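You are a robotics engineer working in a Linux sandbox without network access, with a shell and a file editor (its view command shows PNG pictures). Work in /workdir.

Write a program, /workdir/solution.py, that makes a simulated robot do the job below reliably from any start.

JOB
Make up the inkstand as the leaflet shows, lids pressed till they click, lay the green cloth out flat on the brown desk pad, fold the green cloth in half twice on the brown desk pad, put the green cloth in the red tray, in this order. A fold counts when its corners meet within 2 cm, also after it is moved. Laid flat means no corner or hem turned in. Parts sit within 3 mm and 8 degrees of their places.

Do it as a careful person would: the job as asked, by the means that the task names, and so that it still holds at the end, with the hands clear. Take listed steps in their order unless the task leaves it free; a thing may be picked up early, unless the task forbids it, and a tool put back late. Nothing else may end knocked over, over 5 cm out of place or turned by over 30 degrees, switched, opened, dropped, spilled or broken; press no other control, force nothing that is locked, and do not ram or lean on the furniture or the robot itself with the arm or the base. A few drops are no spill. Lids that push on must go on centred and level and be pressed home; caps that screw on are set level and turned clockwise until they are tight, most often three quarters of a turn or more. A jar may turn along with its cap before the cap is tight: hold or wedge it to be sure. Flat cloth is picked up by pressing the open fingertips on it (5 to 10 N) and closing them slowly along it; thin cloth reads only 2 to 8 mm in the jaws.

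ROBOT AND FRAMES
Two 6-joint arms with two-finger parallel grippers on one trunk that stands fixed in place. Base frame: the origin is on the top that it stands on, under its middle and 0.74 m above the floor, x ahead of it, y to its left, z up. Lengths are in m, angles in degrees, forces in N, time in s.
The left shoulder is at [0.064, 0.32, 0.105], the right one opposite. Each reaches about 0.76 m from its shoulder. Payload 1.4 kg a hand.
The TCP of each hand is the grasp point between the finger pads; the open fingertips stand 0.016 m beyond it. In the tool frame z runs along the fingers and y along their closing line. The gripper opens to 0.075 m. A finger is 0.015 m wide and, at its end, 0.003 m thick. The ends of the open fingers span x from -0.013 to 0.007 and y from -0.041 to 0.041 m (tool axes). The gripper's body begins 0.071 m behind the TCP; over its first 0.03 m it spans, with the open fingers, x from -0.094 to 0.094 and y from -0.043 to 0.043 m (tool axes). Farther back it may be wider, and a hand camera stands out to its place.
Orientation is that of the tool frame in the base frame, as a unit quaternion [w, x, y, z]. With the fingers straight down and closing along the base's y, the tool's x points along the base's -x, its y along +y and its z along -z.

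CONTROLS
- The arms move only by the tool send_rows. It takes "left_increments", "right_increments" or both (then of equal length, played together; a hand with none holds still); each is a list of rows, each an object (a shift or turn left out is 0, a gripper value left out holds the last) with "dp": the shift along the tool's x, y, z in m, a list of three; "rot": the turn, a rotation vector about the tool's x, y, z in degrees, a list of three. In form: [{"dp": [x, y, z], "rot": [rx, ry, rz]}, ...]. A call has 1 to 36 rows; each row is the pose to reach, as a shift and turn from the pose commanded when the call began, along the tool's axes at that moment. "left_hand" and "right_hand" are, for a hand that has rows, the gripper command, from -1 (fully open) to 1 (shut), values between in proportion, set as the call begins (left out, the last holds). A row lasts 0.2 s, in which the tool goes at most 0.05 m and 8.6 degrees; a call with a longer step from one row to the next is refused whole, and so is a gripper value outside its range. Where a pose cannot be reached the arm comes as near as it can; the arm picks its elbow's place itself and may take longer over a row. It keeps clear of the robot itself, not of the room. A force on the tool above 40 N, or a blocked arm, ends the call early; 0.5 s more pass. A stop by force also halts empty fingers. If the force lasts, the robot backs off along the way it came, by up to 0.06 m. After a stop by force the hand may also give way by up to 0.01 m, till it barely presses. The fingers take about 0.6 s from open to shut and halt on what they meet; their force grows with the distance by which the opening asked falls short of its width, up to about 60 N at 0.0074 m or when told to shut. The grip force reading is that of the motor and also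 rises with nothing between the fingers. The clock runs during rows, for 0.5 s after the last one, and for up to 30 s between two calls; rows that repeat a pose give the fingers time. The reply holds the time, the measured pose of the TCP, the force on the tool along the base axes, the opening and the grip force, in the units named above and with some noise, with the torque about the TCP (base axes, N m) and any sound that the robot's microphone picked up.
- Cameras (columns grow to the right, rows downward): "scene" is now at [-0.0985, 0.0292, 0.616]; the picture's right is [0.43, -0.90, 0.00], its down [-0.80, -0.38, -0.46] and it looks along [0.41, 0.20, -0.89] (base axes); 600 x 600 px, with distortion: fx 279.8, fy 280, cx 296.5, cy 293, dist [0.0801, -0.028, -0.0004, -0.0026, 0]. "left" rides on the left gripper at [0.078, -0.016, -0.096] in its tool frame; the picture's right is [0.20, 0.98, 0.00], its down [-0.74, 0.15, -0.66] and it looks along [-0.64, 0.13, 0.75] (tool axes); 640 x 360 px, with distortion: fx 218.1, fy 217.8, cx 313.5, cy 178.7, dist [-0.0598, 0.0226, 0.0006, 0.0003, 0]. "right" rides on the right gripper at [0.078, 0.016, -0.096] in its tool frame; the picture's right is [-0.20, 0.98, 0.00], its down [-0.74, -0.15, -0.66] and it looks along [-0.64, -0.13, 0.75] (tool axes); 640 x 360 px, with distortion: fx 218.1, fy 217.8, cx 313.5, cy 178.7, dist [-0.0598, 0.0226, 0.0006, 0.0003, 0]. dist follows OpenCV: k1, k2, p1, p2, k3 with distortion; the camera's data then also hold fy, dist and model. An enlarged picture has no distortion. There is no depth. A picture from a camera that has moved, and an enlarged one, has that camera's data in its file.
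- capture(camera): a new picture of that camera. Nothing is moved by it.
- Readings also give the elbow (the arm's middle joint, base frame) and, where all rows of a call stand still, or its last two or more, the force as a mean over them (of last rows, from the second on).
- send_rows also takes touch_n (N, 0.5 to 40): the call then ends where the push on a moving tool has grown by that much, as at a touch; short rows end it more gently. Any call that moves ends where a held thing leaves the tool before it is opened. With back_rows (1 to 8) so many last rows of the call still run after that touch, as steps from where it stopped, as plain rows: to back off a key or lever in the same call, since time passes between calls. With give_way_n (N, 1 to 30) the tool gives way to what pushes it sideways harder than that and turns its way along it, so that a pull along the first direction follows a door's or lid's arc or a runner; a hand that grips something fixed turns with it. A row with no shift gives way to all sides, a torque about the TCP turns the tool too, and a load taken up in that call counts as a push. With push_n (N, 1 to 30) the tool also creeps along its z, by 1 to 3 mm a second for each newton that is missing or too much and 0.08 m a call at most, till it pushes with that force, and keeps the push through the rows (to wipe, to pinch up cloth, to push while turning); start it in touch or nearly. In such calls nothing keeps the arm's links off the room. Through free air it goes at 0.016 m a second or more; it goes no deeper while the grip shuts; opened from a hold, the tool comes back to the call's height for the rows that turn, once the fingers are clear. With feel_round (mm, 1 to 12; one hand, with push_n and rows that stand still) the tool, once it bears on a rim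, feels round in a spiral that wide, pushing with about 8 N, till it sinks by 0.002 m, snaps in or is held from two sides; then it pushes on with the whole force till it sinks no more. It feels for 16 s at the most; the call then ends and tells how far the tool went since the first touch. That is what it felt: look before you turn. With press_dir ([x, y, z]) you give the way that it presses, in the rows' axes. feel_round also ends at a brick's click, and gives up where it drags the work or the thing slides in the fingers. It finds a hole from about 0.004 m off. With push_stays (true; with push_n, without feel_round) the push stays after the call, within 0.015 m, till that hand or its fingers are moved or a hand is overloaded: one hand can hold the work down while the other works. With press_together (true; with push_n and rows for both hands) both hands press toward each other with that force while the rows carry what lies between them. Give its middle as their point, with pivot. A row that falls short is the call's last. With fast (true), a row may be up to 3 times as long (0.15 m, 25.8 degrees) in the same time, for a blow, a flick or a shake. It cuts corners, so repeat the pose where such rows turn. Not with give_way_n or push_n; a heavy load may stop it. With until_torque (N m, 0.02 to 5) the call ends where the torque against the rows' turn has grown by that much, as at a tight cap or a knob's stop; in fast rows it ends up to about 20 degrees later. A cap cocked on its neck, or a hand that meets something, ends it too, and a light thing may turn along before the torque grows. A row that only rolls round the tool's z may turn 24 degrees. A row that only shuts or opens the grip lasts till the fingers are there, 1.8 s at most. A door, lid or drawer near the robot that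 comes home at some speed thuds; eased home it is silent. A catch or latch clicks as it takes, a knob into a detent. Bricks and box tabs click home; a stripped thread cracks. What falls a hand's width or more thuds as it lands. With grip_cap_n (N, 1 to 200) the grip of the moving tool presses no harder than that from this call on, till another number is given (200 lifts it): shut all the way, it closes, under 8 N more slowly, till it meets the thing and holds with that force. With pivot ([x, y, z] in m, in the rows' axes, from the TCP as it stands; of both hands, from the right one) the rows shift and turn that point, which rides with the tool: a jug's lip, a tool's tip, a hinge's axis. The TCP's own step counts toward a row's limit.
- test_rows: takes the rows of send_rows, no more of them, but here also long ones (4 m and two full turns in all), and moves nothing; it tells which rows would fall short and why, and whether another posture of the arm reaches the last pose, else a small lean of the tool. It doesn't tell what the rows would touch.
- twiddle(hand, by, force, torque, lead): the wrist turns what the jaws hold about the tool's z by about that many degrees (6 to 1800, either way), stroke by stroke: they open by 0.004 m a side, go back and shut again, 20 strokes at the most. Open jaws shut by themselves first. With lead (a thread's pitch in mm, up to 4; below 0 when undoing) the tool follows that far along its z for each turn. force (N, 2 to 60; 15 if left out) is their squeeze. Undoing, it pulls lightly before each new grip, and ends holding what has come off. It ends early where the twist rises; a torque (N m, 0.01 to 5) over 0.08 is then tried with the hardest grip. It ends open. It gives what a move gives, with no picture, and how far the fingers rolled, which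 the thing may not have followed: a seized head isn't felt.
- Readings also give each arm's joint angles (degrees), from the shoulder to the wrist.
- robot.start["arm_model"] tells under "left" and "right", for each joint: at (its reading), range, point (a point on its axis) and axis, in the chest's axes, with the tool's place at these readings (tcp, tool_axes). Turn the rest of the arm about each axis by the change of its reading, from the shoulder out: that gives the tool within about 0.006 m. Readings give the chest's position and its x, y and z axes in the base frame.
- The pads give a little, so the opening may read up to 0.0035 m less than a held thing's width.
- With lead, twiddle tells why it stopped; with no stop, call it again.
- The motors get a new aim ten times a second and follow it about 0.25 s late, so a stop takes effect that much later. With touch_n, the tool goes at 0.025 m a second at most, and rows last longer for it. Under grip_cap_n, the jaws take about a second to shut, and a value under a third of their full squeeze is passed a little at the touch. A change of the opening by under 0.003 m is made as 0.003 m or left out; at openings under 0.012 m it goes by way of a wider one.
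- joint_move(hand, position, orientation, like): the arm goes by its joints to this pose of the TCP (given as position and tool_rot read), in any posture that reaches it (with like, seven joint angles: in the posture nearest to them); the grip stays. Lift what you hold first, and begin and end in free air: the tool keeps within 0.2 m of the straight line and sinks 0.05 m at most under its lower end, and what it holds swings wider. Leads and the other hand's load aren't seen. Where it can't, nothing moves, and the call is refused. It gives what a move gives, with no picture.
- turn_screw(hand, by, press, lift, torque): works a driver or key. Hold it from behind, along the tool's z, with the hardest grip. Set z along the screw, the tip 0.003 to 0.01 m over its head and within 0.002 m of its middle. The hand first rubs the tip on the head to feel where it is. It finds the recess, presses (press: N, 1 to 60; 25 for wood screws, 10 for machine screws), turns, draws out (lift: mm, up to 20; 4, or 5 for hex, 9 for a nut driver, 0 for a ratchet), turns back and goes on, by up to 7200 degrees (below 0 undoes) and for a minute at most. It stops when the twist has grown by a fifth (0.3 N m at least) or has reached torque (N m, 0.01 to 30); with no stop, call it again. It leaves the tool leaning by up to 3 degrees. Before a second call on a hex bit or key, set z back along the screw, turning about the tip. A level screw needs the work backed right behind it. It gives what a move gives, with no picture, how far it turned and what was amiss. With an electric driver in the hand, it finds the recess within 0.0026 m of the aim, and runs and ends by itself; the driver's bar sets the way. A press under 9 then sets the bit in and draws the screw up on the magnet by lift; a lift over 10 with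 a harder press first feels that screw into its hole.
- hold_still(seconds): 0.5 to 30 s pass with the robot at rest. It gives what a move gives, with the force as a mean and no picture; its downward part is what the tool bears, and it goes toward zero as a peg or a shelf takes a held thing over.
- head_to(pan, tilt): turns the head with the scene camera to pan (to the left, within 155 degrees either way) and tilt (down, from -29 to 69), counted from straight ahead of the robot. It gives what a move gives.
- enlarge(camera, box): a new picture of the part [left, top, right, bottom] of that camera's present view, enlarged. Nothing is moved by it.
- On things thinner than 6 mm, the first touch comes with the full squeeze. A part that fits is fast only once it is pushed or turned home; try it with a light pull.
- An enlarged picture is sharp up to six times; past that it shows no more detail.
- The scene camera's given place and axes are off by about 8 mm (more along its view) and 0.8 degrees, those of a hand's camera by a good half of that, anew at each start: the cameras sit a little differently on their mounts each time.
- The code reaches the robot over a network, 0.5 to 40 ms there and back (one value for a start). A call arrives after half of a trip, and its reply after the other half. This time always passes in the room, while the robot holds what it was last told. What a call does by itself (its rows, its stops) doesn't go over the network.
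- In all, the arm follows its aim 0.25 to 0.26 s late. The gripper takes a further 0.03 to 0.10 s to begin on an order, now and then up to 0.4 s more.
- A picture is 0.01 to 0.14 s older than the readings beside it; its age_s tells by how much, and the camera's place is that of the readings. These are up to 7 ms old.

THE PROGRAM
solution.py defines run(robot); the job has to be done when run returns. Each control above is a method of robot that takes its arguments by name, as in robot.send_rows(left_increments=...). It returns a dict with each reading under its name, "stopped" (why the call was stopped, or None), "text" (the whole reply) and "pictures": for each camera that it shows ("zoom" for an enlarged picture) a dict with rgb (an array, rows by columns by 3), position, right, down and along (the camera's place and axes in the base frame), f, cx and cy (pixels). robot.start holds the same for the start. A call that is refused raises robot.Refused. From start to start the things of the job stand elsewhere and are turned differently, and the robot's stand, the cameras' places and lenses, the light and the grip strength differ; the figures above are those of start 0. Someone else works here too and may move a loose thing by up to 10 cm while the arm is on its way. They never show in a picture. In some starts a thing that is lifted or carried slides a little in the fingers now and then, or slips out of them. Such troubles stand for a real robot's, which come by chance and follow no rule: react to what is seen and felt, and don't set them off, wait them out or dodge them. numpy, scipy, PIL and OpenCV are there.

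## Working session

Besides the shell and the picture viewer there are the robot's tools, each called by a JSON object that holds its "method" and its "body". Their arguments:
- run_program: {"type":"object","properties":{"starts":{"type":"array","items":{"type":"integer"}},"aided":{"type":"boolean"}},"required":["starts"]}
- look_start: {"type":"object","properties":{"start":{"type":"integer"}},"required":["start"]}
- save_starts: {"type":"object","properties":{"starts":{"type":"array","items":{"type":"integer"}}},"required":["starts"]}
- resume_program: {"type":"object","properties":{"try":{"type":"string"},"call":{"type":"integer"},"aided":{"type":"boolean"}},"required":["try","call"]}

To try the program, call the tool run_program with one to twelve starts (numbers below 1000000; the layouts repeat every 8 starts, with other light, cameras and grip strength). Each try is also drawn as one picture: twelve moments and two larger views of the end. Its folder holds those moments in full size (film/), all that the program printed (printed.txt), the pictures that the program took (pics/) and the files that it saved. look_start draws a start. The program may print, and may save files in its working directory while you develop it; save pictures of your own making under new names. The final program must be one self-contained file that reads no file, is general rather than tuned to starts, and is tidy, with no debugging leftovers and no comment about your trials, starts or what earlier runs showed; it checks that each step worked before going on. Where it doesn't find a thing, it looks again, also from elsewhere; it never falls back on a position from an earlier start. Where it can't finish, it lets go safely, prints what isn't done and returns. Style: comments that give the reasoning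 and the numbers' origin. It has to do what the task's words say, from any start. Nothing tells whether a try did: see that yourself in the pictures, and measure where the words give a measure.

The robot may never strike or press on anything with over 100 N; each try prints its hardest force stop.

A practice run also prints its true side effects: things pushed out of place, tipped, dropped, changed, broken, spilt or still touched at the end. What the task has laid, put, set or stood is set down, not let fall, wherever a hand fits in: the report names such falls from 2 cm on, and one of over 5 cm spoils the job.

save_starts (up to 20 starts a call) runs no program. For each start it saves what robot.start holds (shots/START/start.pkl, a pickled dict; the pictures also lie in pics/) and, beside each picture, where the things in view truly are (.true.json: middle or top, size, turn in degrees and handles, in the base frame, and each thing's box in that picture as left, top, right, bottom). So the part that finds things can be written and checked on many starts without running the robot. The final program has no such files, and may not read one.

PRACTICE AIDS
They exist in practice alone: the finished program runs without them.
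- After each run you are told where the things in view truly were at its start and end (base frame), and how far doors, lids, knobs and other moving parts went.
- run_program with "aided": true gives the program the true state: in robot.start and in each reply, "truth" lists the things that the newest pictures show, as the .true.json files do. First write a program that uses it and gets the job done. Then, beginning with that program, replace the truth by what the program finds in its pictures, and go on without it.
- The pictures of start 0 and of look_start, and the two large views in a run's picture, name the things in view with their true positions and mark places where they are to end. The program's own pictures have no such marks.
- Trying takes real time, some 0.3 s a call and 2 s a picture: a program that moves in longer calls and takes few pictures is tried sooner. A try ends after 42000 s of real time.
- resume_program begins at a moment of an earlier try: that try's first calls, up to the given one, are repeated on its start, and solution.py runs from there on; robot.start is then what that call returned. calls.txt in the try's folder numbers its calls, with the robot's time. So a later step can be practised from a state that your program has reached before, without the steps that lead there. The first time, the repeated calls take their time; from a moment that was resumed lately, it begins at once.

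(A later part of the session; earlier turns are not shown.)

```bash
cd /workdir && cat src/p_fold.py
```

```text
# ------------------------------------------- spreading, folding and stowing

HALF = CLOTH_SIDE / 2


def inspect(rig):
    step_aside(rig)
    return PATCH(rig, 'p')


def lane(rig):
    """The y along which the spread cloth keeps clear of the things on either side of the pad."""
    return rig.model['pad'][1] - 0.015


def pad_front(rig):
    return rig.model['pad'][0] + PAD_SIDE / 2


def take_far_edge(rig, width, y, jut):
    """Slide the cloth until its far edge juts over the desk's, and scoop up both ends of that edge.

    Cloth follows a pull but not a push, so no end is moved back. An overhang droops and then cannot
    be measured, so the last pull starts from a place seen, and is nearly straight.
    Returns the distance of the hands, and how far the cloth reaches out beside the right and the left one.
    """
    patch = inspect(rig)
    ends, pulls = patch.far_edge(width), 0
    if ends is None:
        raise Trouble('the cloth shows no straight edge')
    for first in (True, False, False, False, False):
        LOG('ends', ends.ravel())
        jutting = ends[:, 0] > rig.brink + (0.002 if pulls < 2 else -0.004)
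        if jutting.all():
            break
        way = heading(ends[1] - ends[0])
        spots = ends + np.outer([1, -1], toward(way)) * 0.022 + 0.05 * toward(way + 90)
        if first and abs(way - 90) > 8:
            x = max(rig.brink - 0.025, ends[:, 0].max())
        else:
            x, pulls = rig.brink + (0.012 if pulls else jut), pulls + 1
        ends[jutting, 0] = x
        slide(rig, dict(zip(rig.arms, spots)), ends.mean(0), [x, y if first else ends[:, 1].mean()], 90 - heading(ends[1] - ends[0]))
        patch = inspect(rig)
        ends = patch.far_corners()
    else:
        raise Trouble('the cloth does not slide')
    across = CLOTH_PLAN.xy[patch.mask & (np.abs(CLOTH_PLAN.xy[..., 0] - rig.brink + 0.008) < 0.003), 1]
    scoop(rig, {rig.right: across.min(), rig.left: across.max()})
    right, left = rig.right.spot, rig.left.spot
    return length(left - right), (right[1] - across.min(), across.max() - left[1])


def lead_of_edge(rig, span):
    """How far the scooped edge reaches out beyond the fingers."""
    middle = (rig.left.spot + rig.right.spot) / 2
    rim = PATCH(rig, 'held', z=middle[2]).rim - middle[:2]
    return np.clip(np.mean([rim[np.abs(rim[:, 1] - k * (span / 2 - 0.02)) < 0.008, 0].max() for k in (1, -1)]), 0, 0.03)


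def draw_in(rig, patch):
    """Pull cloth that hangs over the desk's edge back onto the pad; if it is spread, by its near side."""
    ends = patch.quadrangle()[[1, 0]]
    way = heading(ends[1] - ends[0])
    near = pad_front(rig) + 0.004 - CLOTH_SIDE
    if patch.area > 0.6 * CLOTH_SIDE ** 2 and ends[:, 0].max() > near + 0.008:
        spots = ends + np.outer([0.025, -0.04], toward(way)) + 0.06 * toward(way - 90)
        spots = dict(zip(rig.arms, [patch.within(spot, 0.015) for spot in spots]))
        return slide(rig, spots, ends.mean(0), [near, lane(rig)], 90 - way)
    spots = [patch.within([rig.brink - 0.16, patch.middle[1] + side], 0.015) for side in (-0.11, 0.11)]
    spots = dict(zip(rig.arms, spots)) if spots[1][1] - spots[0][1] > 0.13 else {rig.right: patch.within(np.mean(spots, 0), 0.015)}
    slide(rig, spots, patch.middle, [patch.middle[0] - 0.07, lane(rig) - 0.02], 0)


def hanging_yaw(yaw):
    """The nearest yaw that both wrists can keep while the cloth hangs between them."""
    return np.clip(yaw, -30, 50)


def tauten(rig, place):
    """Lift the cloth and draw the hands apart until it pulls, or as far as a hem reaches; returns their distance.

    The pull is lost in the joints' friction, but the soft arms then trail by more than their usual 1.5 mm.
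    """
    left, right = rig.left, rig.right
    least = np.clip(length(left.spot - right.spot) - 0.01, 0.085, 0.24)
    turned = wrap(heading(left.spot - right.spot) - 90)
    carry(rig, {arm: [[*arm.spot[:2], 0.12, arm.yaw],
                      [*(place + [0, -MIRROR[arm.side] * least / 2, 0]), hanging_yaw(arm.yaw - turned)]]
                for arm in rig.arms}); f0 = []
    for span in np.arange(least + 0.005, CLOTH_SIDE - 0.02, 0.01):
        carry_between(rig, [(*place, span, 0)])
        check_hold(rig.arms)
        lag = sum(MIRROR[arm.side] * (arm.read[0] - arm.aim[0])[1] for arm in rig.arms); f0.append(round(lag * 1000, 1))
        if lag > 0.004:
            break
    if not rig.rehearsing: LOG('   tauten %.3f -> %.3f' % (least, span), f0)
    return max(least, span - 0.012)


def stances_on_hem(rig, patch, tried, turn):
    """Stances for the two hands on the ends of the likeliest hem, the farther one first.

    A hem that is turned from y by about this angle is preferred, and so is one that was not tried before.
    """
    stances, options = functools.lru_cache(None)(stances_on), []
    for doubt, i, j in patch.hems():
        if sum(option[0] < doubt for option in options) >= 12:
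            break
        if patch.area > HEAP:  # what was held last lies near, and may be twisted
            doubt += np.interp(patch.rim[[i, j], 0], [rig.brink - 0.25, rig.brink - 0.19], [1, 0]).sum()
        for one, other, flipped in (((i, 1), (j, -1), 0), ((j, -1), (i, 1), 0.5)):
            turned = wrap(heading(patch.rim[one[0]] - patch.rim[other[0]]) - 90)
            if abs(turned) > 110:
                continue
            for left, right in itertools.product(stances(rig.left, patch, *one), stances(rig.right, patch, *other)):
                again = sum(max(length(left.spot - a), length(right.spot - b)) < 0.025 for a, b in tried)
                twist = max(abs(each.yaw - turned - hanging_yaw(each.yaw - turned)) for each in (left, right))
                options.append((doubt + flipped + 2 * again + (left.cost + right.cost) / 2 + (twist / 70) ** 2
                                + ((abs(turned) - turn) / (40 if turn or patch.area < HEAP else 100)) ** 2
                                + (max(0, 1 - left.shut.apart(right.shut)) / 2) ** 2
                                + (max(0, 0.12 - length(left.ridge - right.ridge)) / 0.035) ** 2, left, right))
    for c, left, right in sorted(options, key=lambda option: option[0])[:12]:
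        tried.append((left.spot, right.spot))
        both = (left, right) if left.spot[0] > right.spot[0] + 0.1 else (right, left)
        LOG('option', left.spot.round(3), right.spot.round(3), '%.1f %.1f %.1f = %.1f' % (left.cost, right.cost, left.shut.apart(right.shut), c))
        if rig.can_do(lambda: pull_open(rig, *both)):
            return both
    raise Trouble('the hands cannot get at the cloth')


def make_room(rig, first, second):
    """Lean the hand that has pinched away from where the other will, and draw it back no more than it must."""
    nearest = min(second.open, second.shut, key=first.shut.apart)
    for back in np.arange(0, 0.1, 0.015):
        move = at(back * unit(first.ridge - second.ridge), back / 3)
        with contextlib.suppress(Trouble):
            wish = (first.arm.spot + move, down(first.yaw, first.pitch))
            if length(compromise({first.arm: wish}, beside=nearest)[0]) < 45:
                break
    else:
        raise Trouble('the hands are in each other\'s way')
    shift(rig, {first.arm: move}, beside=nearest)


def pull_open(rig, first, second):
    """Pinch both ends of a hem, hang the cloth over the desk's edge and drag it in, which smooths its far half."""
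    pinch(first)
    make_room(rig, first, second)
    pinch(second)
    y = lane(rig) - 0.015
    span = tauten(rig, np.array([rig.brink - 0.06, y, 0.32]))
    way = [(0.035, 0.28), (0.04, 0.12), (-0.04, 0.04), (-0.20, 0.04), (-0.24, 0.08), (-0.285, 0.02)]
    carry_between(rig, [(rig.brink + x, y, z, span, 0) for x, z in way])
    let_go(rig, rig.arms)


def iron(rig, y, span):
    """Lift the scooped cloth, let its free hem down beyond the desk's edge, and begin to drag it in.

    The face that lay up then rubs on the desk, which opens what was turned over onto it.
    """
    way = [(0, 0.05), (-0.03, 0.20), (0.012, 0.31), (0.04, 0.295), (0.03, 0.25)]
    carry_between(rig, [(rig.brink + x, y, z, span, 0) for x, z in way])
    carry_between(rig, [(pad_front(rig) - 0.068, y, 0.25, span, 0)], step=0.015)


def hang_out(rig, width):
    """Lift the cloth by its far corners until the near ones fall open, and lay it down outward.

    The hem must trail as it lands, or it tucks under; so the cloth is laid too far out, to be drawn in next.
    """
    y, near, far = lane(rig), FOOT['left'][0] + 0.14, rig.brink + 0.05  # no nearer can the left hand be held that high
    span, _ = take_far_edge(rig, width, y, 0.016)
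    iron(rig, y, span)
    carry_between(rig, [(near + 0.03, y, 0.26, span, 0), (near, y, 0.325, span, 0)], step=0.015)
    rig.robot.hold_still(seconds=1.5); SEE(rig, 'hang', HB - [0.15, 0, 0])
    way = [(near, 0.295), (near + 0.08, 0.262), (far - 0.025, 0.045), (far, 0.008)]
    carry_between(rig, [(x, y, z, span, 0) for x, z in way], step=0.015)
    check_hold(rig.arms)
    slip_out(rig, rig.arms)


def is_oblong(patch, along_x, along_y, slack):
    """Whether the outline, as far as it is in view, has four straight sides of these lengths and sharp corners."""
    q = patch.quadrangle()
    off = length(q - np.roll(q, -1, 0)) - [along_y, along_x] * 2
    blunt = patch.bluntness()[patch.in_plain_view(q)].max()
    ragged = patch.off_sides(q).min(0)[patch.in_plain_view(patch.rim)].max()
    LOG('oblong off', (off * 1000).round(), 'blunt', (patch.bluntness() * 1000).round(), 'ragged %.0f' % (ragged * 1000), 'skew %.1f' % wrap(heading(q[0] + q[3] - q[1] - q[2]) - heading(q[2] + q[3] - q[0] - q[1]) - 90), q.mean(0))
    return max(np.ptp(off) / 1.7, abs(off.mean()), blunt, ragged) < slack


def layers_meet(patch):
    """Whether the layers lie neatly at the near right corner: no edge or hump shows more than 12 mm inside."""
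    near = length(CLOTH_PLAN.xy - patch.near_corners()[0]) < 0.06
    LOG('layers', [(patch.creased & near & (patch.depth > d)).sum() for d in (0.009, 0.012, 0.015, 0.02)])
    return (patch.creased & near & (patch.depth > 0.012)).sum() < 120  # cells; an edge is three wide


def spread_out(rig):
    """Work on the cloth, whatever its state, until it lies flat on the pad.

    There the left shoulder hides one corner, so that one is judged before the cloth is drawn in.
    """
    tried, hung, blunt = [], 0, np.inf
    for slack in np.r_[[0.01] * 20, np.linspace(0.01, 0.016, 20)]:  # wavy hems stray by up to 8 mm
        earlier, blunt = blunt, np.inf
        try:
            patch = inspect(rig); MARK(rig, 'spread%d' % _calls[0])
            spread = patch.area > 0.6 * CLOTH_SIDE ** 2
            edge = patch.far_edge(CLOTH_SIDE, 0.08) if spread else None
            width = 0 if edge is None else length(edge[1] - edge[0])
            corner = min(earlier, patch.bluntness()[0]) if spread else np.inf; LOG('corner %.3f width %.3f' % (corner, width))
            flat = corner < slack and is_oblong(patch, CLOTH_SIDE, CLOTH_SIDE, slack)
            if flat and patch.far_corners()[:, 0].mean() < pad_front(rig) + 0.015:
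                return
            if patch.middle[1] < rig.model['pad'][1] - PAD_SIDE / 2 + 0.03:
                fetch_back(rig, patch)
            elif flat or (patch.rim[:, 0] > rig.brink - 0.003).sum() * STRIDE > (0.06 if width else 0.02):
                draw_in(rig, patch)
                blunt = corner
            elif width and hung < (2 if width > CLOTH_SIDE - 0.008 else 1):
                hung += 1
                hang_out(rig, width)
            elif patch.area < HEAP and patch.middle[0] < rig.brink - 0.2:  # too near for the left hand
                slide(rig, {rig.right: patch.middle}, patch.middle, [rig.brink - 0.14, lane(rig) - 0.02], 0)
            else:
                # A strip that is turned in along one side stays so until the cloth is hung by a side.
                turn, hung = 90 if hung and width < CLOTH_SIDE - 0.008 else 0, 0
                both = stances_on_hem(rig, patch, tried, turn); SHOWP(patch, 'q', [s.spot for s in both])
                pull_open(rig, *both)
        except MISHAPS as trouble:
            LOG('TROUBLE', trouble, WHERE(trouble))
            put_down(rig)
    raise Trouble('the cloth does not come to lie flat')


def fetch_back(rig, patch):
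    """Lift the cloth from where it lies beside the pad, as in the tray, and lower it onto the pad."""
    outer = patch.within(patch.middle, 0.6 * patch.depth.max())
    pinch(min((Stance(rig.right, outer - GATHER / 2 * toward(way), way, pitch, 0, 0)
               for way in (0, 90) for pitch in range(-16, 50, 8)), key=lambda each: each.cost))
    shift(rig, {rig.right: 0.27 * UP}, 0.025)
    put_down(rig)


def fold_once(rig):
    """Fold the flat cloth in half.

    Hung over the desk's edge and dragged in, its free half comes to lie smooth; the held edge is then
    brought out again to where the free one is seen, so the fingers let go just as they took hold.
    """
    y = lane(rig)
    span, beside = take_far_edge(rig, CLOTH_SIDE, y, 0.016)
    lead = lead_of_edge(rig, span); LOG('lead', lead, span, beside)
    iron(rig, y, span)
    carry_between(rig, [(pad_front(rig) - back, y, z, span, 0) for back, z in [(0.145, 0.16), (0.125, 0.055)]], step=0.015)
    check_hold(rig.arms)
    ends = PATCH(rig, 'half').far_edge(CLOTH_SIDE, 0.025)
    LOG('half', None if ends is None else ends.ravel())
    if ends is None:
        raise Trouble('the lower half does not lie smooth')
    turned = heading(ends[1] - ends[0]) - 90
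    aside = (beside[0] - beside[1]) / 2
    carry_between(rig, [(*placed([-0.045 - lead, aside, 0.026], [*ends.mean(0), turned]), span + 0.003, turned)], step=0.01)
    ends = PATCH(rig, 'again').onto_far_edge(ends); LOG('again', ends.ravel())  # the lower half creeps along with the upper
    turned = heading(ends[1] - ends[0]) - 90
    way = [(0, 0.026), (0.007, 0.008)]  # the held edge recedes by 4 mm as it falls, and the lower creeps on by 3
    carry_between(rig, [(*placed([x - lead, aside, z], [*ends.mean(0), turned]), span + 0.003, turned) for x, z in way], step=0.01)
    rig.look(); CLOTH('down')
    slip_out(rig, rig.arms)
    patch = inspect(rig)
    if not is_oblong(patch, HALF, CLOTH_SIDE, 0.015):
        raise Trouble('the corners of the first fold do not meet')
    return patch


def turn_round(rig, patch, reach, angle, goal):
    """Give the folded cloth a quarter turn, the hands pressing on two spots that lie at reach from its middle."""
    q = patch.quadrangle()
    middle, turned = q.mean(0), heading(q[0] + q[3] - q[1] - q[2]) - 90
    spots = placed(at(np.outer([-1, 1], reach), 0), [*middle, turned])[:, :2]
    slide(rig, dict(zip(rig.arms, spots)), middle, goal, angle - turned)


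def fold_again(rig):
    """Fold the doubled cloth, whose open side is on the right, by turning its far half over onto the near one.

    Its layers would shift if it hung free, so the near half stays down; it is only dragged out to where
    the left hand can reach it.
    """
    if not layers_meet(inspect(rig)):
        raise Trouble('the corners of the first fold do not meet')
    y = lane(rig) - 0.075
    span, beside = take_far_edge(rig, HALF, y, 0.02)
    lead = lead_of_edge(rig, span); LOG('lead', lead, span, beside)
    carry_between(rig, [(rig.brink + 0.01, y, 0.05, span, 0, 0), (rig.brink + 0.04, y, 0.11, span, 0, 0.4)], step=0.012)
    x, y = Patch(rig).near_corners().mean(0); CLOTH('dragged')
    arch = [(0.195, 0.08, 0.55), (0.14, 0.065, 0.7), (0.085, 0.05, 0.85)]
    carry_between(rig, [(x + out, y, z, span, 0, flip) for out, z, flip in arch], step=0.012)
    check_hold(rig.arms)
    ends = PATCH(rig, 'half').near_corners(); LOG('near', ends.ravel())
    turned = heading(ends[1] - ends[0]) - 90 - 3  # the left hand leans, so its end lands 7 mm farther on
    goal = placed([lead + 0.002, beside[0] + span / 2, 0], [*ends[0], turned])[:2]
    arch = [(0.025, 0.025, 1), (0, 0.009, 1)]
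    carry_between(rig, [(*(goal + out * toward(turned)), z, span, turned, flip) for out, z, flip in arch], step=0.012)
    rig.look(); CLOTH('down')
    slip_out(rig, rig.arms)
    patch = inspect(rig); SPREAD('fold2')
    if not (layers_meet(patch) & is_oblong(patch, HALF, HALF, 0.014)):
        raise Trouble('the corners of the second fold do not meet')
    return patch


def stow(rig):
    """Carry the folded cloth to the tray by an open side, so that its corners stay clamped together."""
    y = lane(rig) - 0.05
    span, _ = take_far_edge(rig, HALF, y, 0.024)
    carry_between(rig, [(rig.brink - 0.04, y, 0.19, span, 0)])
    tray = find_tray(rig)
    for _ in range(3):  # the tray may have been moved meanwhile
        carry_between(rig, [(*placed([-0.085, 0, 0.19], tray), span, tray[2])])
        before, tray = tray, find_tray(rig); SAVE('tray', rig.look().rgb)
        if length(tray[:2] - before[:2]) < 0.02:
            break
    way = [(-0.085, 0.145), (-0.03, 0.11), (0.05, 0.03), (0.075, 0.016)]
    carry_between(rig, [(*placed([x, 0, z], before), span, before[2]) for x, z in way], step=0.015)
    check_hold(rig.arms)
    slip_out(rig, rig.arms)
    step_aside(rig)
    patch = PATCH(rig, 'end', z=0.012); SPREAD('end')
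    inside = np.abs((patch.rim - before[:2]) @ rot('z', before[2])[:2, :2]).max() < 0.125
    if not (is_oblong(patch, HALF, HALF, 0.018) and inside):
        raise Trouble('the cloth does not lie folded in the tray')


# ---------------------------------------------------------------- the job

def do_job(rig, steps):
    """Do the steps in their order, and keep in steps those that are still to do."""
    calibrate(rig); LOG('pad', rig.model['pad']); MARK(rig, 'cal')
    Inkstand(rig).make_up()
    cloth_steps = steps[1:]
    rig.brink = find_brink(rig); LOG('pad', rig.model['pad'], rig.brink); MARK(rig, 'ink')
    for tries_left in range(4, -1, -1):
        try:
            steps[:] = cloth_steps
            find_tray(rig)
            spread_out(rig); MARK(rig, 'flat%d' % tries_left)
            steps.pop(0)
            turn_round(rig, fold_once(rig), [0, 0.11], -90, [rig.brink - 0.19, lane(rig) - 0.03]); MARK(rig, 'turned%d' % tries_left)
            turn_round(rig, fold_again(rig), [0.044, 0.044], 90, [rig.brink - 0.13, lane(rig) - 0.04]); MARK(rig, 'square%d' % tries_left)
            steps.pop(0)
            stow(rig)
            steps.pop(0)
            return
        except MISHAPS as trouble:
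            LOG('TROUBLE', trouble, WHERE(trouble))
            if not tries_left:
                raise
            put_down(rig)


def main(robot):
    rig = Rig(Spy(robot))
    steps = ['make up the inkstand', 'lay the cloth out flat', 'fold the cloth twice', 'put the cloth in the tray']
    try:
        do_job(rig, steps)
    except MISHAPS as trouble:
        print('Not done: %s (%s).' % (', '.join(steps), trouble))
        put_down(rig) if rig.brink else withdraw(rig, rig.arms)
```

```bash
cd /workdir && cat src/c_rig.py
```

```text
# ------------------------------------------------------------------- arms

FULL_OPENING = 0.076  # m of opening for a gripper command of -1; the jaws stop at 0.075
TIP = 0.016           # the fingertips stand this far beyond the TCP
TOE, HEEL = 0.006, -0.008  # the flat end of a finger along the tool's x, felt by pressing it down aslant
# Each start has its own errors. The arm: six joint offsets and the sag of three joints (degrees)
# and a shift of the whole (m). A camera: turn (degrees) and shift (m) on its mount, and its lens.
ARM_SD = [1.2, 1.0, 1.0, 3.0, 3.0, 3.0, 0.7, 1.2, 1.2, 0.012, 0.012, 0.006]
HAND_CAMERA_SD = [0.5] * 3 + [0.006] * 3 + [0.006] * 3
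HEAD_CAMERA_SD = [0.9] * 3 + [0.010] * 3 + [0.006] * 3
PLAY_SD = [0.08, 0.08, 0.08, 0.2, 0.2, 0.2]  # degrees; backlash, different after every move
TIPS = np.array([0.004, 0.0, TIP])  # the point between the very ends of the fingers
BACK = -0.025  # the hands stay ahead of this x; behind the arms stands the leaflet
POLE = np.r_[[[0, 0, 0.02, 0.055]], chain([0, 0, 0.06, 0.036], [-0.16, 0, 0.58, 0.036], 16)]  # bears the head
FOOT_PLATE = np.concatenate([chain([x, 0.205, 0, 0.012], [x, 0.395, 0, 0.012], 12) for x in (0.035, 0.06, 0.082)])  # the left arm's


def over(tips, R):
    """The pose that puts the fingertips at this point."""
    return np.asarray(tips, float) - R @ TIPS, R


def between(a, b, share):
    return a[0] + (b[0] - a[0]) * share, a[1] @ turn(turn_of(a[1].T @ b[1]) * share)


def rows_for(a, b, step):
    """Rows needed between two poses; 7 degrees a row stay under the limit of 8.6."""
    return max(1, int(np.ceil(max(length(b[0] - a[0]) / step, length(turn_of(a[1].T @ b[1])) / 7))))


def true_joints(q, errors):
    """Joint angles as they truly are, from those read. A joint sags as its load reaches out."""
    upper, fore, hand = np.radians([q[1], q[1] + q[2] - ELBOW_STRAIGHT, q[1] + q[2] + q[3]])
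    hand_out = np.sin(hand) * np.sin(np.radians(q[4]))
    fore_out = np.sin(fore) - 1 + 0.3 * hand_out
    sag = errors[6:9] * [np.sin(upper) - 0.3 + 0.7 * fore_out, fore_out, hand_out]
    return q + errors[:6] + np.r_[0, sag, 0, 0]


class Posture:
    """An arm in some pose, and its room to each limit: 1 or more is comfortable, at 0 it is met.

    The robot keeps clear of itself by its readings, so that part is judged by them too.
    """

    def __init__(self, arm, pose, opening=None):
        self.pose, read = pose, arm.as_read(pose)
        shape = hand_balls(arm.side, arm.opening if opening is None else opening)
        hand, links, (upper, fore) = carried(shape, pose), link_balls(arm.side, *pose), link_balls(arm.side, *read)
        self.balls = np.concatenate([hand, *links])
        self.as_read = np.r_[carried(shape, read), upper, fore]
        q, short = inverse(arm.side, *read), length(arm.truly(read)[0] - pose[0])
        joints = np.r_[np.minimum(q - RANGES[:, 0], RANGES[:, 1] - q), q[2] - ELBOW_STRAIGHT - 10 - 1000 * short]
        bulky, laden = hand[hand[:, 3] > 0.015], np.r_[hand, links[1], carried(arm.load, pose)]
        desk, leaflet = (bulky[:, 2] - bulky[:, 3]).min(), (hand[:, 0] - hand[:, 3]).min() - BACK
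        things = min([gap(laden, balls) for balls in arm.rig.obstacles.values()] + [desk, leaflet])
        self.room = np.r_[joints / 8, gap(self.as_read[:len(shape)], np.r_[upper, POLE]) / 0.015, things / 0.01]

    def apart(self, other):
        """Room to the other arm; the balls may fall short of its true shape by 10 mm."""
        return min(gap(self.balls, other.balls) / 0.018, gap(self.as_read, other.as_read) / 0.022)


class Arm:
    """One arm. All poses that go in and out are true ones; only aim and read are the motors'."""

    def __init__(self, rig, side):
        self.rig, self.side = rig, side
        start = rig.robot.start
        self.take_readings(start)
        self.aim, self.opening = self.read, self.width
        self.load = np.zeros((0, 4))  # balls that fill what it holds, in the tool's axes
        self.yaw, self.tilt = 0.0, (0, 0, 0)  # how it last stood on the cloth
        self.inner = 0  # the side, along the tool's y, of the finger that lies under scooped cloth
        model, camera = start['arm_model'][side], View(start['pictures'][side])
        R = Rotation.from_matrix(np.array(model['tool_axes']).T).as_matrix()
        self.mount = (R.T @ (camera.p - self.read[0]), R.T @ camera.R)
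        self.lens = camera.moved(*self.mount)  # the whole picture, in the tool's axes
        self.unknowns = [side + ' arm', side + ' camera']
        rig.model.add(self.unknowns[0], 0.0, ARM_SD)
        rig.model.add(self.unknowns[1], 0.0, HAND_CAMERA_SD)

    def take_readings(self, reply):
        w, x, y, z = reply[self.side + '_tool_rot']
        self.read = (np.array(reply[self.side + '_position'], float), Rotation.from_quat([x, y, z, w]).as_matrix())
        self.width = reply[self.side + '_width']; self.SQ = reply[self.side + '_finger_force']
        self.force = np.array(reply[self.side + '_ft_force'], float)

    def truly(self, pose):
        errors = self.rig.model[self.unknowns[0]]
        p, R = forward(self.side, true_joints(inverse(self.side, *pose), errors))
        return p + errors[9:], R

    def as_read(self, pose):
        errors = self.rig.model[self.unknowns[0]]
        wanted = inverse(self.side, pose[0] - errors[9:], pose[1])
        q = wanted
        for _ in range(3):
            q = q + wanted - true_joints(q, errors)
        return forward(self.side, q)

    @property
    def pose(self):
        return self.truly(self.read)

    @property
    def goal(self):
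        return self.truly(self.aim)

    @property
    def tips(self):
        p, R = self.pose
        return p + R @ TIPS

    @property
    def spot(self):
        p, R = self.goal
        return p + sole(R)

    @property
    def other(self):
        return self.rig.right if self is self.rig.left else self.rig.left

    def outward(self, point):
        return heading(np.asarray(point)[:2] - FOOT[self.side][:2])

    @property
    def posture(self):
        return Posture(self, self.goal)

    def ease(self, pose, other=None, opening=None):
        posture = Posture(self, pose, opening)
        return min(posture.room.min(), posture.apart(other) if other else np.inf)

    def lean(self, tips, yaw, pitch=0):
        """The pose for the fingertips at this point that leans in or out no more than it must."""
        out = self.outward(tips)
        wanted = down(np.clip(wrap(yaw - out), -105, 105), pitch)
        tried = []
        for tilt in sorted(range(-60, 101, 3), key=abs):
            pose = over(tips, rot('z', out) @ rot('y', -tilt) @ wanted)
            tried.append((self.ease(pose), pose))
            if tried[-1][0] >= 1:
                break
        return max(tried, key=lambda option: option[0])[1]

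    def raised(self, pose, rise):
        """A pose this much higher. The wrist cannot keep the fingers down up there, so they may lean out."""
        tips, out = pose[0] + pose[1] @ TIPS + rise * UP, self.outward(pose[0])
        for tilt in range(0, 60, 2):
            high = over(tips, rot('z', out) @ rot('y', -tilt) @ rot('z', -out) @ pose[1])
            if inverse(self.side, *self.as_read(high))[3] < RANGES[3, 1] - 4:
                break
        return high

    def line(self, p, R=None, step=0.03, start=None):
        start = start or self.goal
        end = (np.asarray(p, float), start[1] if R is None else R)
        n = rows_for(start, end, step)
        return [between(start, end, k / n) for k in range(1, n + 1)]

    def sweep(self, p, R, step=0.035, start=None):
        """Poses on the way along which all joints turn evenly, so that none meets its limit."""
        a, b = (inverse(self.side, *self.as_read(pose)) for pose in (start or self.goal, (np.asarray(p, float), R)))
        n = 2
        while True:
            poses = [forward(self.side, a + (b - a) * k / n) for k in range(n + 1)]
            worst = max(max(length(u[0] - v[0]) / step, length(turn_of(u[1].T @ v[1])) / 7)
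                        for u, v in zip(poses, poses[1:]))
            if worst <= 1:
                return [self.truly(pose) for pose in poses[1:]]
            n = max(n + 1, int(n * worst))

    def way(self, p, R, start=None):
        """A clear way through free air: one sweep, or else two by the shortest of many detours."""
        ends, other = [start or self.goal, (np.asarray(p, float), R)], self.other.posture
        a, b = (inverse(self.side, *self.as_read(pose)) for pose in ends)
        least = min(1.0, *(self.ease(pose, other) for pose in ends)) - 0.15
        lowest = min((p + R @ TIPS)[2] for p, R in ends) - 0.015

        def clear(q):
            pose = self.truly(forward(self.side, q))
            return (pose[0] + pose[1] @ TIPS)[2] > lowest and self.ease(pose, other) > least

        def open_between(a, b):
            return all(map(clear, np.linspace(a, b, 2 + int(np.abs(b - a).max() / 2.5))))

        if open_between(a, b):
            return self.sweep(*ends[1], start=ends[0])
        rng = np.random.default_rng(0)
        detours = a + (b - a) * rng.random((600, 6)) + rng.normal(size=(600, 6)) * np.linspace(5, 45, 600)[:, None]
        for q in sorted(detours, key=lambda q: length(q - a) + length(q - b)):
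            if (RANGES[:, 0] < q).all() and (q < RANGES[:, 1]).all() and open_between(q, a) and open_between(q, b):
                first = self.sweep(*self.truly(forward(self.side, q)), start=ends[0])
                return first + self.sweep(*ends[1], start=first[-1])
        raise Trouble('the %s arm finds no clear way' % self.side)

    def go(self, p, R, **options):
        return self.follow(self.way(p, R), **options)

    def follow(self, poses, opening=None, **options):
        return self.rig.play({self: poses}, {} if opening is None else {self: opening}, **options)

    def move(self, p, R=None, step=0.03, **options):
        return self.follow(self.line(p, R, step), **options)

    def swing(self, p, R, **options):
        return self.follow(self.sweep(p, R), **options)

    def grip(self, opening, rows=3, **options):
        return self.follow([self.goal] * rows, opening, rest=0, **options)

    def camera(self, view, x):
        """The view as it truly is, given x: the errors of arm and camera and the joints' play."""
        p, R = forward(self.side, true_joints(view.joints, x[:12]) + x[21:27])
        p = p + x[9:12]
        seen = view.moved(p + R @ (self.mount[0] + x[15:18]), R @ turn(x[12:15]) @ self.mount[1], x[18:21])
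        seen.tool = (p, R)
        return seen

    def from_tool(self, view, x=None):
        """The view in the tool's axes."""
        x = self.rig.model[self.unknowns[1]] if x is None else x
        return view.moved(self.mount[0] + x[3:6], turn(x[:3]) @ self.mount[1], x[6:9])

    def look(self, points=None, border=10):
        """A picture from the hand; with points (in the tool's axes), enlarged around them."""
        view = self.rig.shoot(self.side, self.from_tool(self.lens), points, border)
        return self.adopt(view)

    def adopt(self, view):
        R = view.R @ self.mount[1].T
        view.joints, view.width = inverse(self.side, view.p - R @ self.mount[0], R), self.width
        return self.camera(view, np.r_[self.rig.model.belief(self.unknowns)[0], np.zeros(6)])

    def fingers_in(self, view, grow=0.002):
        """An image that is 1 where the gripper hides the view (hulls measured in its pictures)."""
        mask, local = np.zeros(view.rgb.shape[:2], np.float32), self.from_tool(view)
        finger = np.array([[0.007, 0, 0.017], [0.007, 0.004, 0.017], [0.0, 0, 0.017], [0.009, 0.008, -0.006],
                           [0.009, 0.027, -0.052], [0.009, 0, -0.052], [-0.035, 0, -0.045], [-0.08, 0, -0.07],
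                           [-0.03, 0.03, -0.08], [-0.015, 0, -0.012]])
        hulls = [(finger + [0, view.width / 2, 0]) * [1, s, 1] for s in (-1, 1)]
        hulls.append(np.array([[x, y, z] for y in (-0.07, 0.07) for x, z in ((-0.095, -0.066), (0.0, -0.11))]))
        for hull in hulls:
            corners = cv2.convexHull(np.round(np.clip(local.project(hull), -9999, 9999)).astype(np.int32))
            cv2.fillConvexPoly(mask, corners, 1.0)
            cv2.polylines(mask, [corners], True, 1.0, 1 + int(2 * grow * view.f[0] / 0.12))
        return mask


class Rig:
    """The robot, with a model of the errors of its arms and cameras that it fits as it looks."""

    def __init__(self, robot):
        self.robot, self.model, self.obstacles, self.clicked = robot, Estimate(), {}, False
        self.pad_colour, self.brink, self.rehearsing = None, None, False
        self.model.add('head camera', 0.0, HEAD_CAMERA_SD)
        self.left, self.right = Arm(self, 'left'), Arm(self, 'right')
        self.arms = (self.right, self.left)
        self.head = View(robot.start['pictures']['scene'])

    def play(self, paths, openings=None, rest=2, free=True, **options):
        """Move the arms along their lists of poses, together.

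        rest rows let the lagging arms arrive. free says that the move ends touching nothing.
        """
        n = max(len(path) for path in paths.values()) + rest
        paths = {arm: [arm.as_read(pose) for pose in path] for arm, path in paths.items()}
        paths = {arm: path + path[-1:] * (n - len(path)) for arm, path in paths.items()}
        for arm, opening in (openings or {}).items():
            arm.opening = opening
            options[arm.side + '_hand'] = float(np.clip(1 - 2 * opening / FULL_OPENING, -1, 1))
        if self.rehearsing:
            for arm, path in paths.items():
                arm.aim, arm.read, arm.width = path[-1], path[-1], max(arm.opening, 2 * EMPTY)
            return
        done = 0
        while done < n:
            # A call takes 36 rows, and a turn is told without ambiguity up to half a circle.
            count = 1
            while done + count < n and count < 36 and all(
                    length(turn_of(arm.aim[1].T @ path[done + count][1])) < 165 for arm, path in paths.items()):
                count += 1
            rows = {arm.side + '_increments': [{'dp': (arm.aim[1].T @ (p - arm.aim[0])).tolist(),
                                                'rot': turn_of(arm.aim[1].T @ R).tolist()}
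                                               for p, R in path[done:done + count]] for arm, path in paths.items()}
            try:
                reply = self.robot.send_rows(**rows, **options)
            except self.robot.Refused as refusal:
                raise Trouble(str(refusal)) from refusal
            done += count
            short = np.array(re.findall(r'short by ([\d.]+) m and ([\d.]+) deg', reply['text']) or [[9, 9]], float)
            reply['cut'] = bool(reply['stopped']) or ('out of reach' in reply['text'] and (short > [0.004, 6]).any())
            self.clicked |= any(sound in line for line in reply['text'].splitlines() if line.startswith('heard')
                                for sound in ('snap', 'click'))
            for arm in (self.left, self.right):
                arm.take_readings(reply)
            for arm, path in paths.items():
                arm.aim = path[done - 1]
                # Stops and pushes shift the commanded pose unseen; at rest it is the pose read.
                astray = length(arm.aim[0] - arm.read[0]) > 0.002 or length(turn_of(arm.aim[1].T @ arm.read[1])) > 0.8
                if reply['cut'] or 'push_n' in options or (free and rest and done == n and astray):
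                    arm.aim = arm.read
            if reply['cut']:
                raise Trouble(reply['stopped'] or 'a pose was out of reach')

    def can_do(self, action):
        """Whether the arms have room for all moves of an action, which is only thought through."""
        states, self.rehearsing = [dict(vars(arm)) for arm in self.arms], True
        try:
            action()
            return True
        except Trouble:
            return False
        finally:
            self.rehearsing = False
            for arm, state in zip(self.arms, states):
                vars(arm).update(state)

    def travel(self, stations, step=0.025, **options):
        """Take the arms through their lists of poses, reaching each station at the same moment."""
        paths = {arm: [arm.goal] for arm in stations}
        for poses in zip(*stations.values()):
            n = max(rows_for(path[-1], pose, step) for path, pose in zip(paths.values(), poses))
            for path, pose in zip(paths.values(), poses):
                path += [between(path[-1], pose, k / n) for k in range(1, n + 1)]
        both = [list(map(Posture, self.arms, poses))
                for poses in zip(*(paths.get(arm, itertools.repeat(arm.goal)) for arm in self.arms))]
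        room = [right.apart(left) for right, left in both]
        if min(room) < min(0.15, room[0] - 0.1):
            raise Trouble('the arms would meet')
        if self.rehearsing and (min(room) < 0.45 or min(each.room.min() for pair in both for each in pair) < 0.2):
            raise Trouble('the arms would have too little room to spare')
        return self.play({arm: path[1:] for arm, path in paths.items()}, **options)

    def shoot(self, camera, whole, points, border):
        if points is None:
            return View(self.robot.capture(camera=camera)['pictures'][camera])
        uv = whole.project(points).reshape(-1, 2)
        low, high = np.clip(uv.min(0) - border, 0, whole.size), np.clip(uv.max(0) + border, 0, whole.size)
        half = whole.size / 2 * max(((high - low) / whole.size).max(), 1 / 6)  # sharp up to six times
        middle = np.clip((low + high) / 2, half, whole.size - half)
        box = np.round(np.r_[middle - half, middle + half]).astype(int).tolist()
        return View(self.robot.enlarge(camera=camera, box=box)['pictures']['zoom'])

    def turn_head(self, pan, tilt):
        self.robot.head_to(pan=pan, tilt=tilt)
        self.head = self.shoot('scene', self.head, None, 0)

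    def head_camera(self, view, x):
        p, R = view.given
        return view.moved(p + R @ x[3:6], R @ turn(x[:3]), x[6:9])

    def look(self, points=None, border=6):
        """A picture from the head; with points, enlarged around them."""
        return self.adopt(self.shoot('scene', self.adopt(self.head), points, border))

    def adopt(self, view):
        view.given = (view.p, view.R)
        return self.head_camera(view, self.model['head camera'])




def push(arm, poses, force, opening=None, **options):
    return arm.follow(poses, opening, rest=0, push_n=force, press_dir=(arm.aim[1].T @ -UP).tolist(), **options)


def press(arm, force, rows=4):
    """Creep down until the hand bears with this force; it goes on pressing afterwards."""
    for _ in range(6):
        before = arm.tips[2]
        push(arm, [arm.goal] * rows, force)
        if before - arm.tips[2] < 0.0015:
            return
```

```bash
cd /workdir && cat src/dbg.py; cat src/exp_kink.txt; echo ------; cat src/exp_loop.txt; echo -----; cat src/exp_wipe.txt
```

```text
# ---- development only
import time, pickle, os, sys
from PIL import Image
np.set_printoptions(precision=4, suppress=True, linewidth=220, legacy='1.25')
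CAP = [1900]; _n = [0]; _log = open('log.txt', 'a'); _T0 = time.time(); _calls = [0]; _t = [0.0]; TRUTH = {}
def LOG(*a):
    print('[%d %.0fs]' % (_calls[0], _t[0]), *a, file=_log, flush=True)
def SAVE(name, im):
    _n[0] += 1
    Image.fromarray(np.clip(im, 0, 255).astype(np.uint8)).save('d%03d_%s.jpg' % (_n[0], name.split(' ')[0]), quality=88)
    return _n[0]
def DRAW(v, Es, sc=1):
    im = cv2.resize(np.clip(v.rgb if hasattr(v, 'rgb') else v, 0, 255).astype(np.uint8), None, fx=sc, fy=sc, interpolation=cv2.INTER_CUBIC)
    for E, col in zip(Es, [(0, 255, 0), (255, 0, 255), (0, 255, 255), (0, 0, 255)] * 9):
        for q in np.asarray(E).reshape(-1, 2):
            cv2.circle(im, tuple(int(round(t)) for t in np.clip((q + 0.5) * sc - 0.5, -9, 9999)), 1, col, -1)
    return im
def DEBUG_FIT(name, fit):
    uv = fit.outline(fit.x)[:, 0]
    im = DRAW(fit.view, [uv[fit.found], uv[~fit.found]])
    im[cv2.Canny((fit.hidden * 255).astype(np.uint8), 50, 100) > 0] = (0, 0, 255)
    k = SAVE(name, im)
    LOG('fit', k, name, 'n', fit.count, 'share %.2f surprise %.1f rms %.2f' % (fit.share, fit.surprise, fit.misfit(fit.x).std() if fit.count else 0))
class Spy:
    def __init__(s, robot):
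        s._r = robot; s.start = robot.start; s.Refused = robot.Refused; s.note(robot.start)
    def note(s, r):
        T = r.get('truth') or []
        if isinstance(T, dict): T = T.get('things', [])
        for n in set(t['name'] for t in T): TRUTH[n] = [t for t in T if t['name'] == n]
    def __getattr__(s, k):
        def f(**kw):
            if _t[0] > CAP[0]: raise SystemError('time cap')
            r = getattr(s._r, k)(**kw); _calls[0] += 1; _t[0] = r.get('t', _t[0]); s.note(r)
            if k not in ('capture', 'enlarge'):
                extra = [l for l in r['text'].split('\n') if not l.startswith(('left_', 'right_', 'chest', 'head', 't:', 'left joints allow', 'right joints allow', 'stops so far'))]
                if extra: LOG('   >>', k, extra)
                if any('would meet' in l or 'leant' in l for l in extra): LOG('   POSES', [r[a + b] for a in ('left', 'right') for b in ('_position', '_tool_rot', '_width')])
            return r
        return f
def CLOTH(tag=''):
    for t in TRUTH.get('green cloth', []):
        LOG('CLOTH', tag, t.get('own_corners'), t.get('lies_open'), t.get('top_z'), {k: t[k] for k in t if k not in ('name', 'centre', 'corners', 'top_z', 'own_corners', 'lies_open', 'box')})
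def MARK(rig, tag, **extra):
    m = rig.model
    pickle.dump(dict(model=(m.slots, m.x, m.prior, m.sd, m.cov), arms=[(a.aim, a.opening, a.mount, a.lens.__dict__) for a in (rig.left, rig.right)], head=rig.head.__dict__, start=rig.robot.start, calls=_calls[0], extra=extra, state=[{k: getattr(a, k) for k in ('yaw', 'tilt', 'inner') if hasattr(a, k)} for a in (rig.left, rig.right)], more={k: {n: b for n, b in v.items() if isinstance(n, str)} | {'%s %s' % (n.name, n.slot): b for n, b in v.items() if not isinstance(n, str) and 'ink' not in extra} if k == 'obstacles' else v for k, v in rig.__dict__.items() if k not in ('robot', 'model', 'left', 'right', 'head', 'arms')}), open('mark_%s.pkl' % tag, 'wb'))
    LOG('MARK', tag)
def RESUME(robot, path, call=0):
    d = pickle.load(open(path, 'rb')); robot = Spy(robot); robot.start = d['start']; rig = Rig(robot); m = rig.model
    m.slots, m.x, m.prior, m.sd, m.cov = d['model']; rig.head.__dict__ = d['head']; _calls[0] = call or d['calls']
    r = robot.hold_still(seconds=0.5)
    for a, s in zip((rig.left, rig.right), d['arms']):
        a.aim, a.opening, a.mount, a.lens.__dict__ = s; a.take_readings(r)
    for a, s in zip((rig.left, rig.right), d.get('state', ())): a.__dict__.update(s)
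    rig.__dict__.update(d.get('more', {}))
    return rig, d['extra']
PADBOX = at(np.array([[0, 0], [0.45, 0], [0.45, 0.42], [0.1, 0.42]]), 0.0)
def SHOT(rig, tag, z=0.0):
    v = rig.look(np.r_[PADBOX, at(np.array([[0.25, 0.15]]), z)]); SAVE(tag, v.rgb); CLOTH(tag); return v
def CORNERS():
    return np.array(TRUTH['green cloth'][0]['own_corners'])
def TEST(arm, poses):
    rows = [{'dp': (arm.aim[1].T @ (p - arm.aim[0])).tolist(), 'rot': turn_of(arm.aim[1].T @ R).tolist()} for p, R in map(arm.as_read, poses)]
    return arm.rig.robot._r.test_rows(**{arm.side + '_increments': rows})['text']
def PATCH(rig, tag, marks=(), z=0.002):
    P = Patch(rig, z); SHOWP(P, tag, marks); return P
def SHOWP(P, tag, marks=()):
    im = CLOTH_PLAN.picture(P.view, 0.002)[0]
    pts = [CLOTH_PLAN.pixel(P.rim[::3]), CLOTH_PLAN.pixel(CORNERS()) if TRUTH else []]
    im = DRAW(im * (170 / np.percentile(im[..., 0], 70)), pts)
    for q in pts[1]: cv2.circle(im, tuple(int(t) for t in q), 4, (255, 0, 255), 1)
    for m in marks: cv2.circle(im, tuple(int(t) for t in CLOTH_PLAN.pixel(np.asarray(m))), 6, (0, 255, 255), 2)
    k = SAVE(tag, im[::-1, ::-1][30:480, 70:620]); CLOTH('%d %s area %.2f' % (k, tag, P.area / CLOTH_SIDE ** 2))
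    pickle.dump((P.rim, P.view.__dict__, CORNERS() if TRUTH else None), open('patch%03d.pkl' % k, 'wb')) if 0 else None
HB = np.array([[0.38, 0.38, 0], [0.38, -0.05, 0.32], [0.38, 0.38, 0.32], [0.38, -0.05, 0.]])
def SEE(rig, tag, B=None):
    v = rig.look(HB if B is None else B); CLOTH(tag); SAVE(tag, DRAW(v, [[], v.project(CORNERS())] if TRUTH else [])[80:520]); return v
def NEAR(rig, tag, p, r=0.05):
    v = rig.look(np.asarray(p) + r * AROUND, 0); SAVE(tag, cv2.resize(v.rgb, (300, 300), interpolation=cv2.INTER_AREA) * 1.2); return v
def HAND(arm, tag):
    v = arm.look(TIPS + 0.04 * AROUND, 0); SAVE(tag, cv2.resize(v.rgb[:, 140:500], (300, 300), interpolation=cv2.INTER_AREA) * 1.2); return v
def HANDS(rig):
    return np.vstack([cv2.resize(arm.look(TIPS + [0, arm.inner * arm.width / 2, -0.01] + 0.035 * AROUND, 0).rgb[:, 140:500], (300, 300), interpolation=cv2.INTER_AREA) * 1.2 for arm in rig.arms])
TURN = [float(os.environ.get('TURN', 35))]
def WHERE(e):
    import traceback; return [f.name for f in traceback.extract_tb(e.__traceback__)][1:]
TN = {'inkwell': 'inkwell', 'lid': 'inkwell lid', 'socket': 'pen socket', 'shaker': 'sand shaker', 'pen': 'desk pen'}
def ERR(part, where):
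    c = placed([0, 0, part.height / 2], where); ts = TRUTH.get(TN[part.kind])
    if not ts: return ''
    t = min(ts, key=lambda t: length(t['centre'] - c))
    return 'err %s tilt %s' % (((c - t['centre']) * 1000).round(1), t.get('tilt')) + (' yaw %.1f' % wrap(where[2] - t['yaw'], 90) if part.kind == 'inkwell' else '')
def TRUE(part, seat=False):
    ts = TRUTH.get(TN[part.kind])
    if not ts: return ''
    if not seat: return [(t['centre'], t.get('tilt')) for t in ts]
    b = TRUTH['inkstand base'][0]
    cs = [placed([k * part.slot, 0, part.home + part.height / 2], [*b['centre'][:2], b['yaw']]) for k in (1, -1)]
    t, c = min(((t, cs[0]) for t in ts), key=lambda u: length(u[0]['centre'] - u[1]))
    return 'off %s tilt %s' % (((t['centre'] - c) * 1000).round(), t.get('tilt'))
def SPREAD(tag):
    if not TRUTH: return
    c = CORNERS(); LOG('SPREAD', tag, '%.0f' % (1000 * cdist(c, c).max()), ((c - c.mean(0)) * 1000).round().astype(int).tolist(), c.mean(0).round(3), TRUTH['green cloth'][0].get('top_z'))
def run(robot):
    import traceback
    try: main(robot)
    except Exception as e: LOG('FAILED', repr(e), [(f.name, f.lineno) for f in traceback.extract_tb(e.__traceback__)][1:])
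def START():
    return int(os.getcwd().split('start')[-1]) if 'start' in os.getcwd() else 0
def CLOSE(rig, c, yaws=(-30, 40, 110), arm=None):
    arm = arm or rig.right; ims = []
    for yaw in yaws:
        arm.go(*arm.lean(at(c[:2] - 0.0 * toward(yaw), 0.06), yaw), opening=0.075)
        p, R = arm.pose
        v = arm.look((at(c[:2], 0.004) + 0.016 * AROUND * [1, 1, 0.3] - p) @ R, 0); ims.append(255 * (v.rgb[:, 90:550] / 255) ** 0.7)
    SAVE('close', np.hstack(ims)); step_aside(rig)
def BEGIN(robot):
    run, call = {55: ('096', 309), 60: ('096', 342)}[START()]
    rig, _ = RESUME(robot, '/workdir/runs/%s_start%d/mark_spread%d.pkl' % (run, START(), call)); CAP[0] = 1e9
    return rig
Patch.far_edge = lambda self, *a: self.quadrangle()[2:]
def main(robot):
    rig = BEGIN(robot); right, left = rig.arms
    for cap, way in ((4, [0.003, -0.009, 0]), (8, [0.0, -0.009, 0.0])):
        y = lane(rig); span, _ = take_far_edge(rig, 0.29, y, 0.024)
        carry_between(rig, [(rig.brink - 0.07, y, 0.04, span, 0)])
        right.grip(0.0, grip_cap_n=cap); LOG(right.width, right.SQ)
        ims = [HANDS(rig)[:300]]
        for k in range(11):
            with contextlib.suppress(Trouble): shift(rig, {right: np.array(way)}, 0.004)
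            ims.append(HANDS(rig)[:300]); LOG(right.width, right.SQ, 'lag %.1f' % (1000 * sum(MIRROR[a.side] * (a.read[0] - a.aim[0])[1] for a in rig.arms)))
            if right.width < EMPTY: break
        SAVE('strip', np.hstack(ims[-6:]))
        right.grip(0.03, grip_cap_n=200)
        withdraw(rig, rig.arms)
        inspect(rig); CLOSE(rig, CORNERS()[3])
        if length(CORNERS()[3] - CORNERS()[2]) > 0.307: break
------
_stow = stow
def stow(rig):
    _stow(rig); LOG('DONE')
    if _t[0] < CAP[0] - 450: raise Trouble('once more')
-----
def strokes(rig, arm, hold, ways, force):
    other = arm.other
    other.yaw, other.tilt, other.opening = other.outward(hold), (25, 0, 0), 0.004
    set_down(rig, {other: (at(hold, 0.04), down(other.yaw, *other.tilt))}, 16)
    for start, end in ways:
        lean = turn(25 * at(toward(heading(end - start) + 90), 0)) @ down(arm.outward(start))
        arm.opening = 0.004
        R = compromise({arm: (at(end, 0), lean)})[1][0][1]
        arm.yaw, *arm.tilt = *angles_of(R), 0
        set_down(rig, {arm: (at(start, 0.03), R)}, force)
        push(arm, arm.line(arm.goal[0] + at(end - start, 0), step=0.004), force)
        LOG('stroke', np.round(arm.tilt), arm.force, ((arm.tips - at(end, 0)) * 1000).round(), other.force, ((other.read[0] - other.aim[0]) * 1000).round())
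        shift(rig, {arm: 0.03 * UP})
    lift_off(rig, [other])

def main(robot):
    run, call = {33: ('078', 360), 26: ('078', 674)}[START()]
    rig, _ = RESUME(robot, '/workdir/runs/%s_start%d/mark_spread%d.pkl' % (run, START(), call))
    patch = inspect(rig); ends = patch.far_corners()
    slide(rig, dict(zip(rig.arms, ends + [[-0.09, 0.02], [-0.09, -0.02]])), ends.mean(0), ends.mean(0) + [0.07, 0.04], 0)
    for k in range(4):
        patch = inspect(rig); q = patch.quadrangle(); is_oblong(patch, CLOTH_SIDE, CLOTH_SIDE, 0.011)
        c, u, v = q[1], unit(q[0] - q[1]), unit(q[2] - q[1])
        NEAR(rig, 'near', at(c + 0.02 * (u + v), 0), 0.04)
        if k == 3: break
        ways = [[(c + 0.03 * (u + v), c - 0.02 * (u + v))], [(c + 0.06 * u + 0.018 * v, c - 0.025 * u)], [(c + 0.035 * u + 0.025 * v, c - 0.025 * u - 0.015 * v)]][k]
        try: strokes(rig, rig.right, c + [0.13 * (u + v), 0.18 * u + 0.05 * v, 0.15 * u + 0.1 * v][k], ways, [1, 1, 3][k])
        except MISHAPS as t: LOG('TROUBLE', t, WHERE(t)); put_down(rig)
```

```bash
cd /workdir && ls runs/097* runs/099*; cat tools/stack.py; grep -h CLOTH runs/097_start55/log.txt | head -5; cat tools/sum.sh
```

```text
runs/097_start55:
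calls.txt
d001_p.jpg
d002_close.jpg
d003_p.jpg
film
film.png
log.txt
pics
printed.txt
solution.py

runs/099_start55:
calls.txt
d001_p.jpg
d002_p.jpg
d003_p.jpg
d004_scoop.jpg
d005_strip.jpg
d006_p.jpg
d007_close.jpg
d008_p.jpg
d009_p.jpg
d010_p.jpg
d011_scoop.jpg
film
film.png
log.txt
pics
printed.txt
solution.py
import sys, glob
from PIL import Image
fs=sorted(f for p in sys.argv[3:] for f in glob.glob('/workdir/runs/%s*/d*_%s.jpg'%(sys.argv[1],p))); s=float(sys.argv[2])
ims=[Image.open(f) for f in fs]; ims=[i.resize((int(i.width*s),int(i.height*s)),Image.LANCZOS) for i in ims]
W=Image.new('RGB',(max(i.width for i in ims),sum(i.height for i in ims))); y=0
for i in ims: W.paste(i,(0,y)); y+=i.height
W.save('/workdir/pics/m.png')
[312 533s] CLOTH 1 p area 0.84 [[0.177, 0.044, 0.002], [0.166, 0.329, 0.002], [0.407, 0.34, 0.001], [0.385, 0.041, 0.008]] 0.82 0.018 {}
[321 547s] CLOTH 3 p area 0.84 [[0.177, 0.044, 0.002], [0.166, 0.329, 0.002], [0.407, 0.34, 0.001], [0.385, 0.041, 0.008]] 0.82 0.018 {}
#!/bin/bash
cd /workdir/runs; for d in $1_start*; do echo "== ${d##*start} $(grep -c 'MARK spread' $d/log.txt) rounds; $(grep -E 'MARK (ink|flat[0-9])$' $d/log.txt | sed 's/MARK //' | tr '\n' ' ') $(tail -1 $d/log.txt | cut -d']' -f1)"; grep -E "TROUBLE|FAILED" $d/log.txt | sed "s/TROUBLE //; s/'//g; s/, play\]/]/; s/; the commanded pose is now the measured one//" | cut -c1-130 | head -${2:-12}; done
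```

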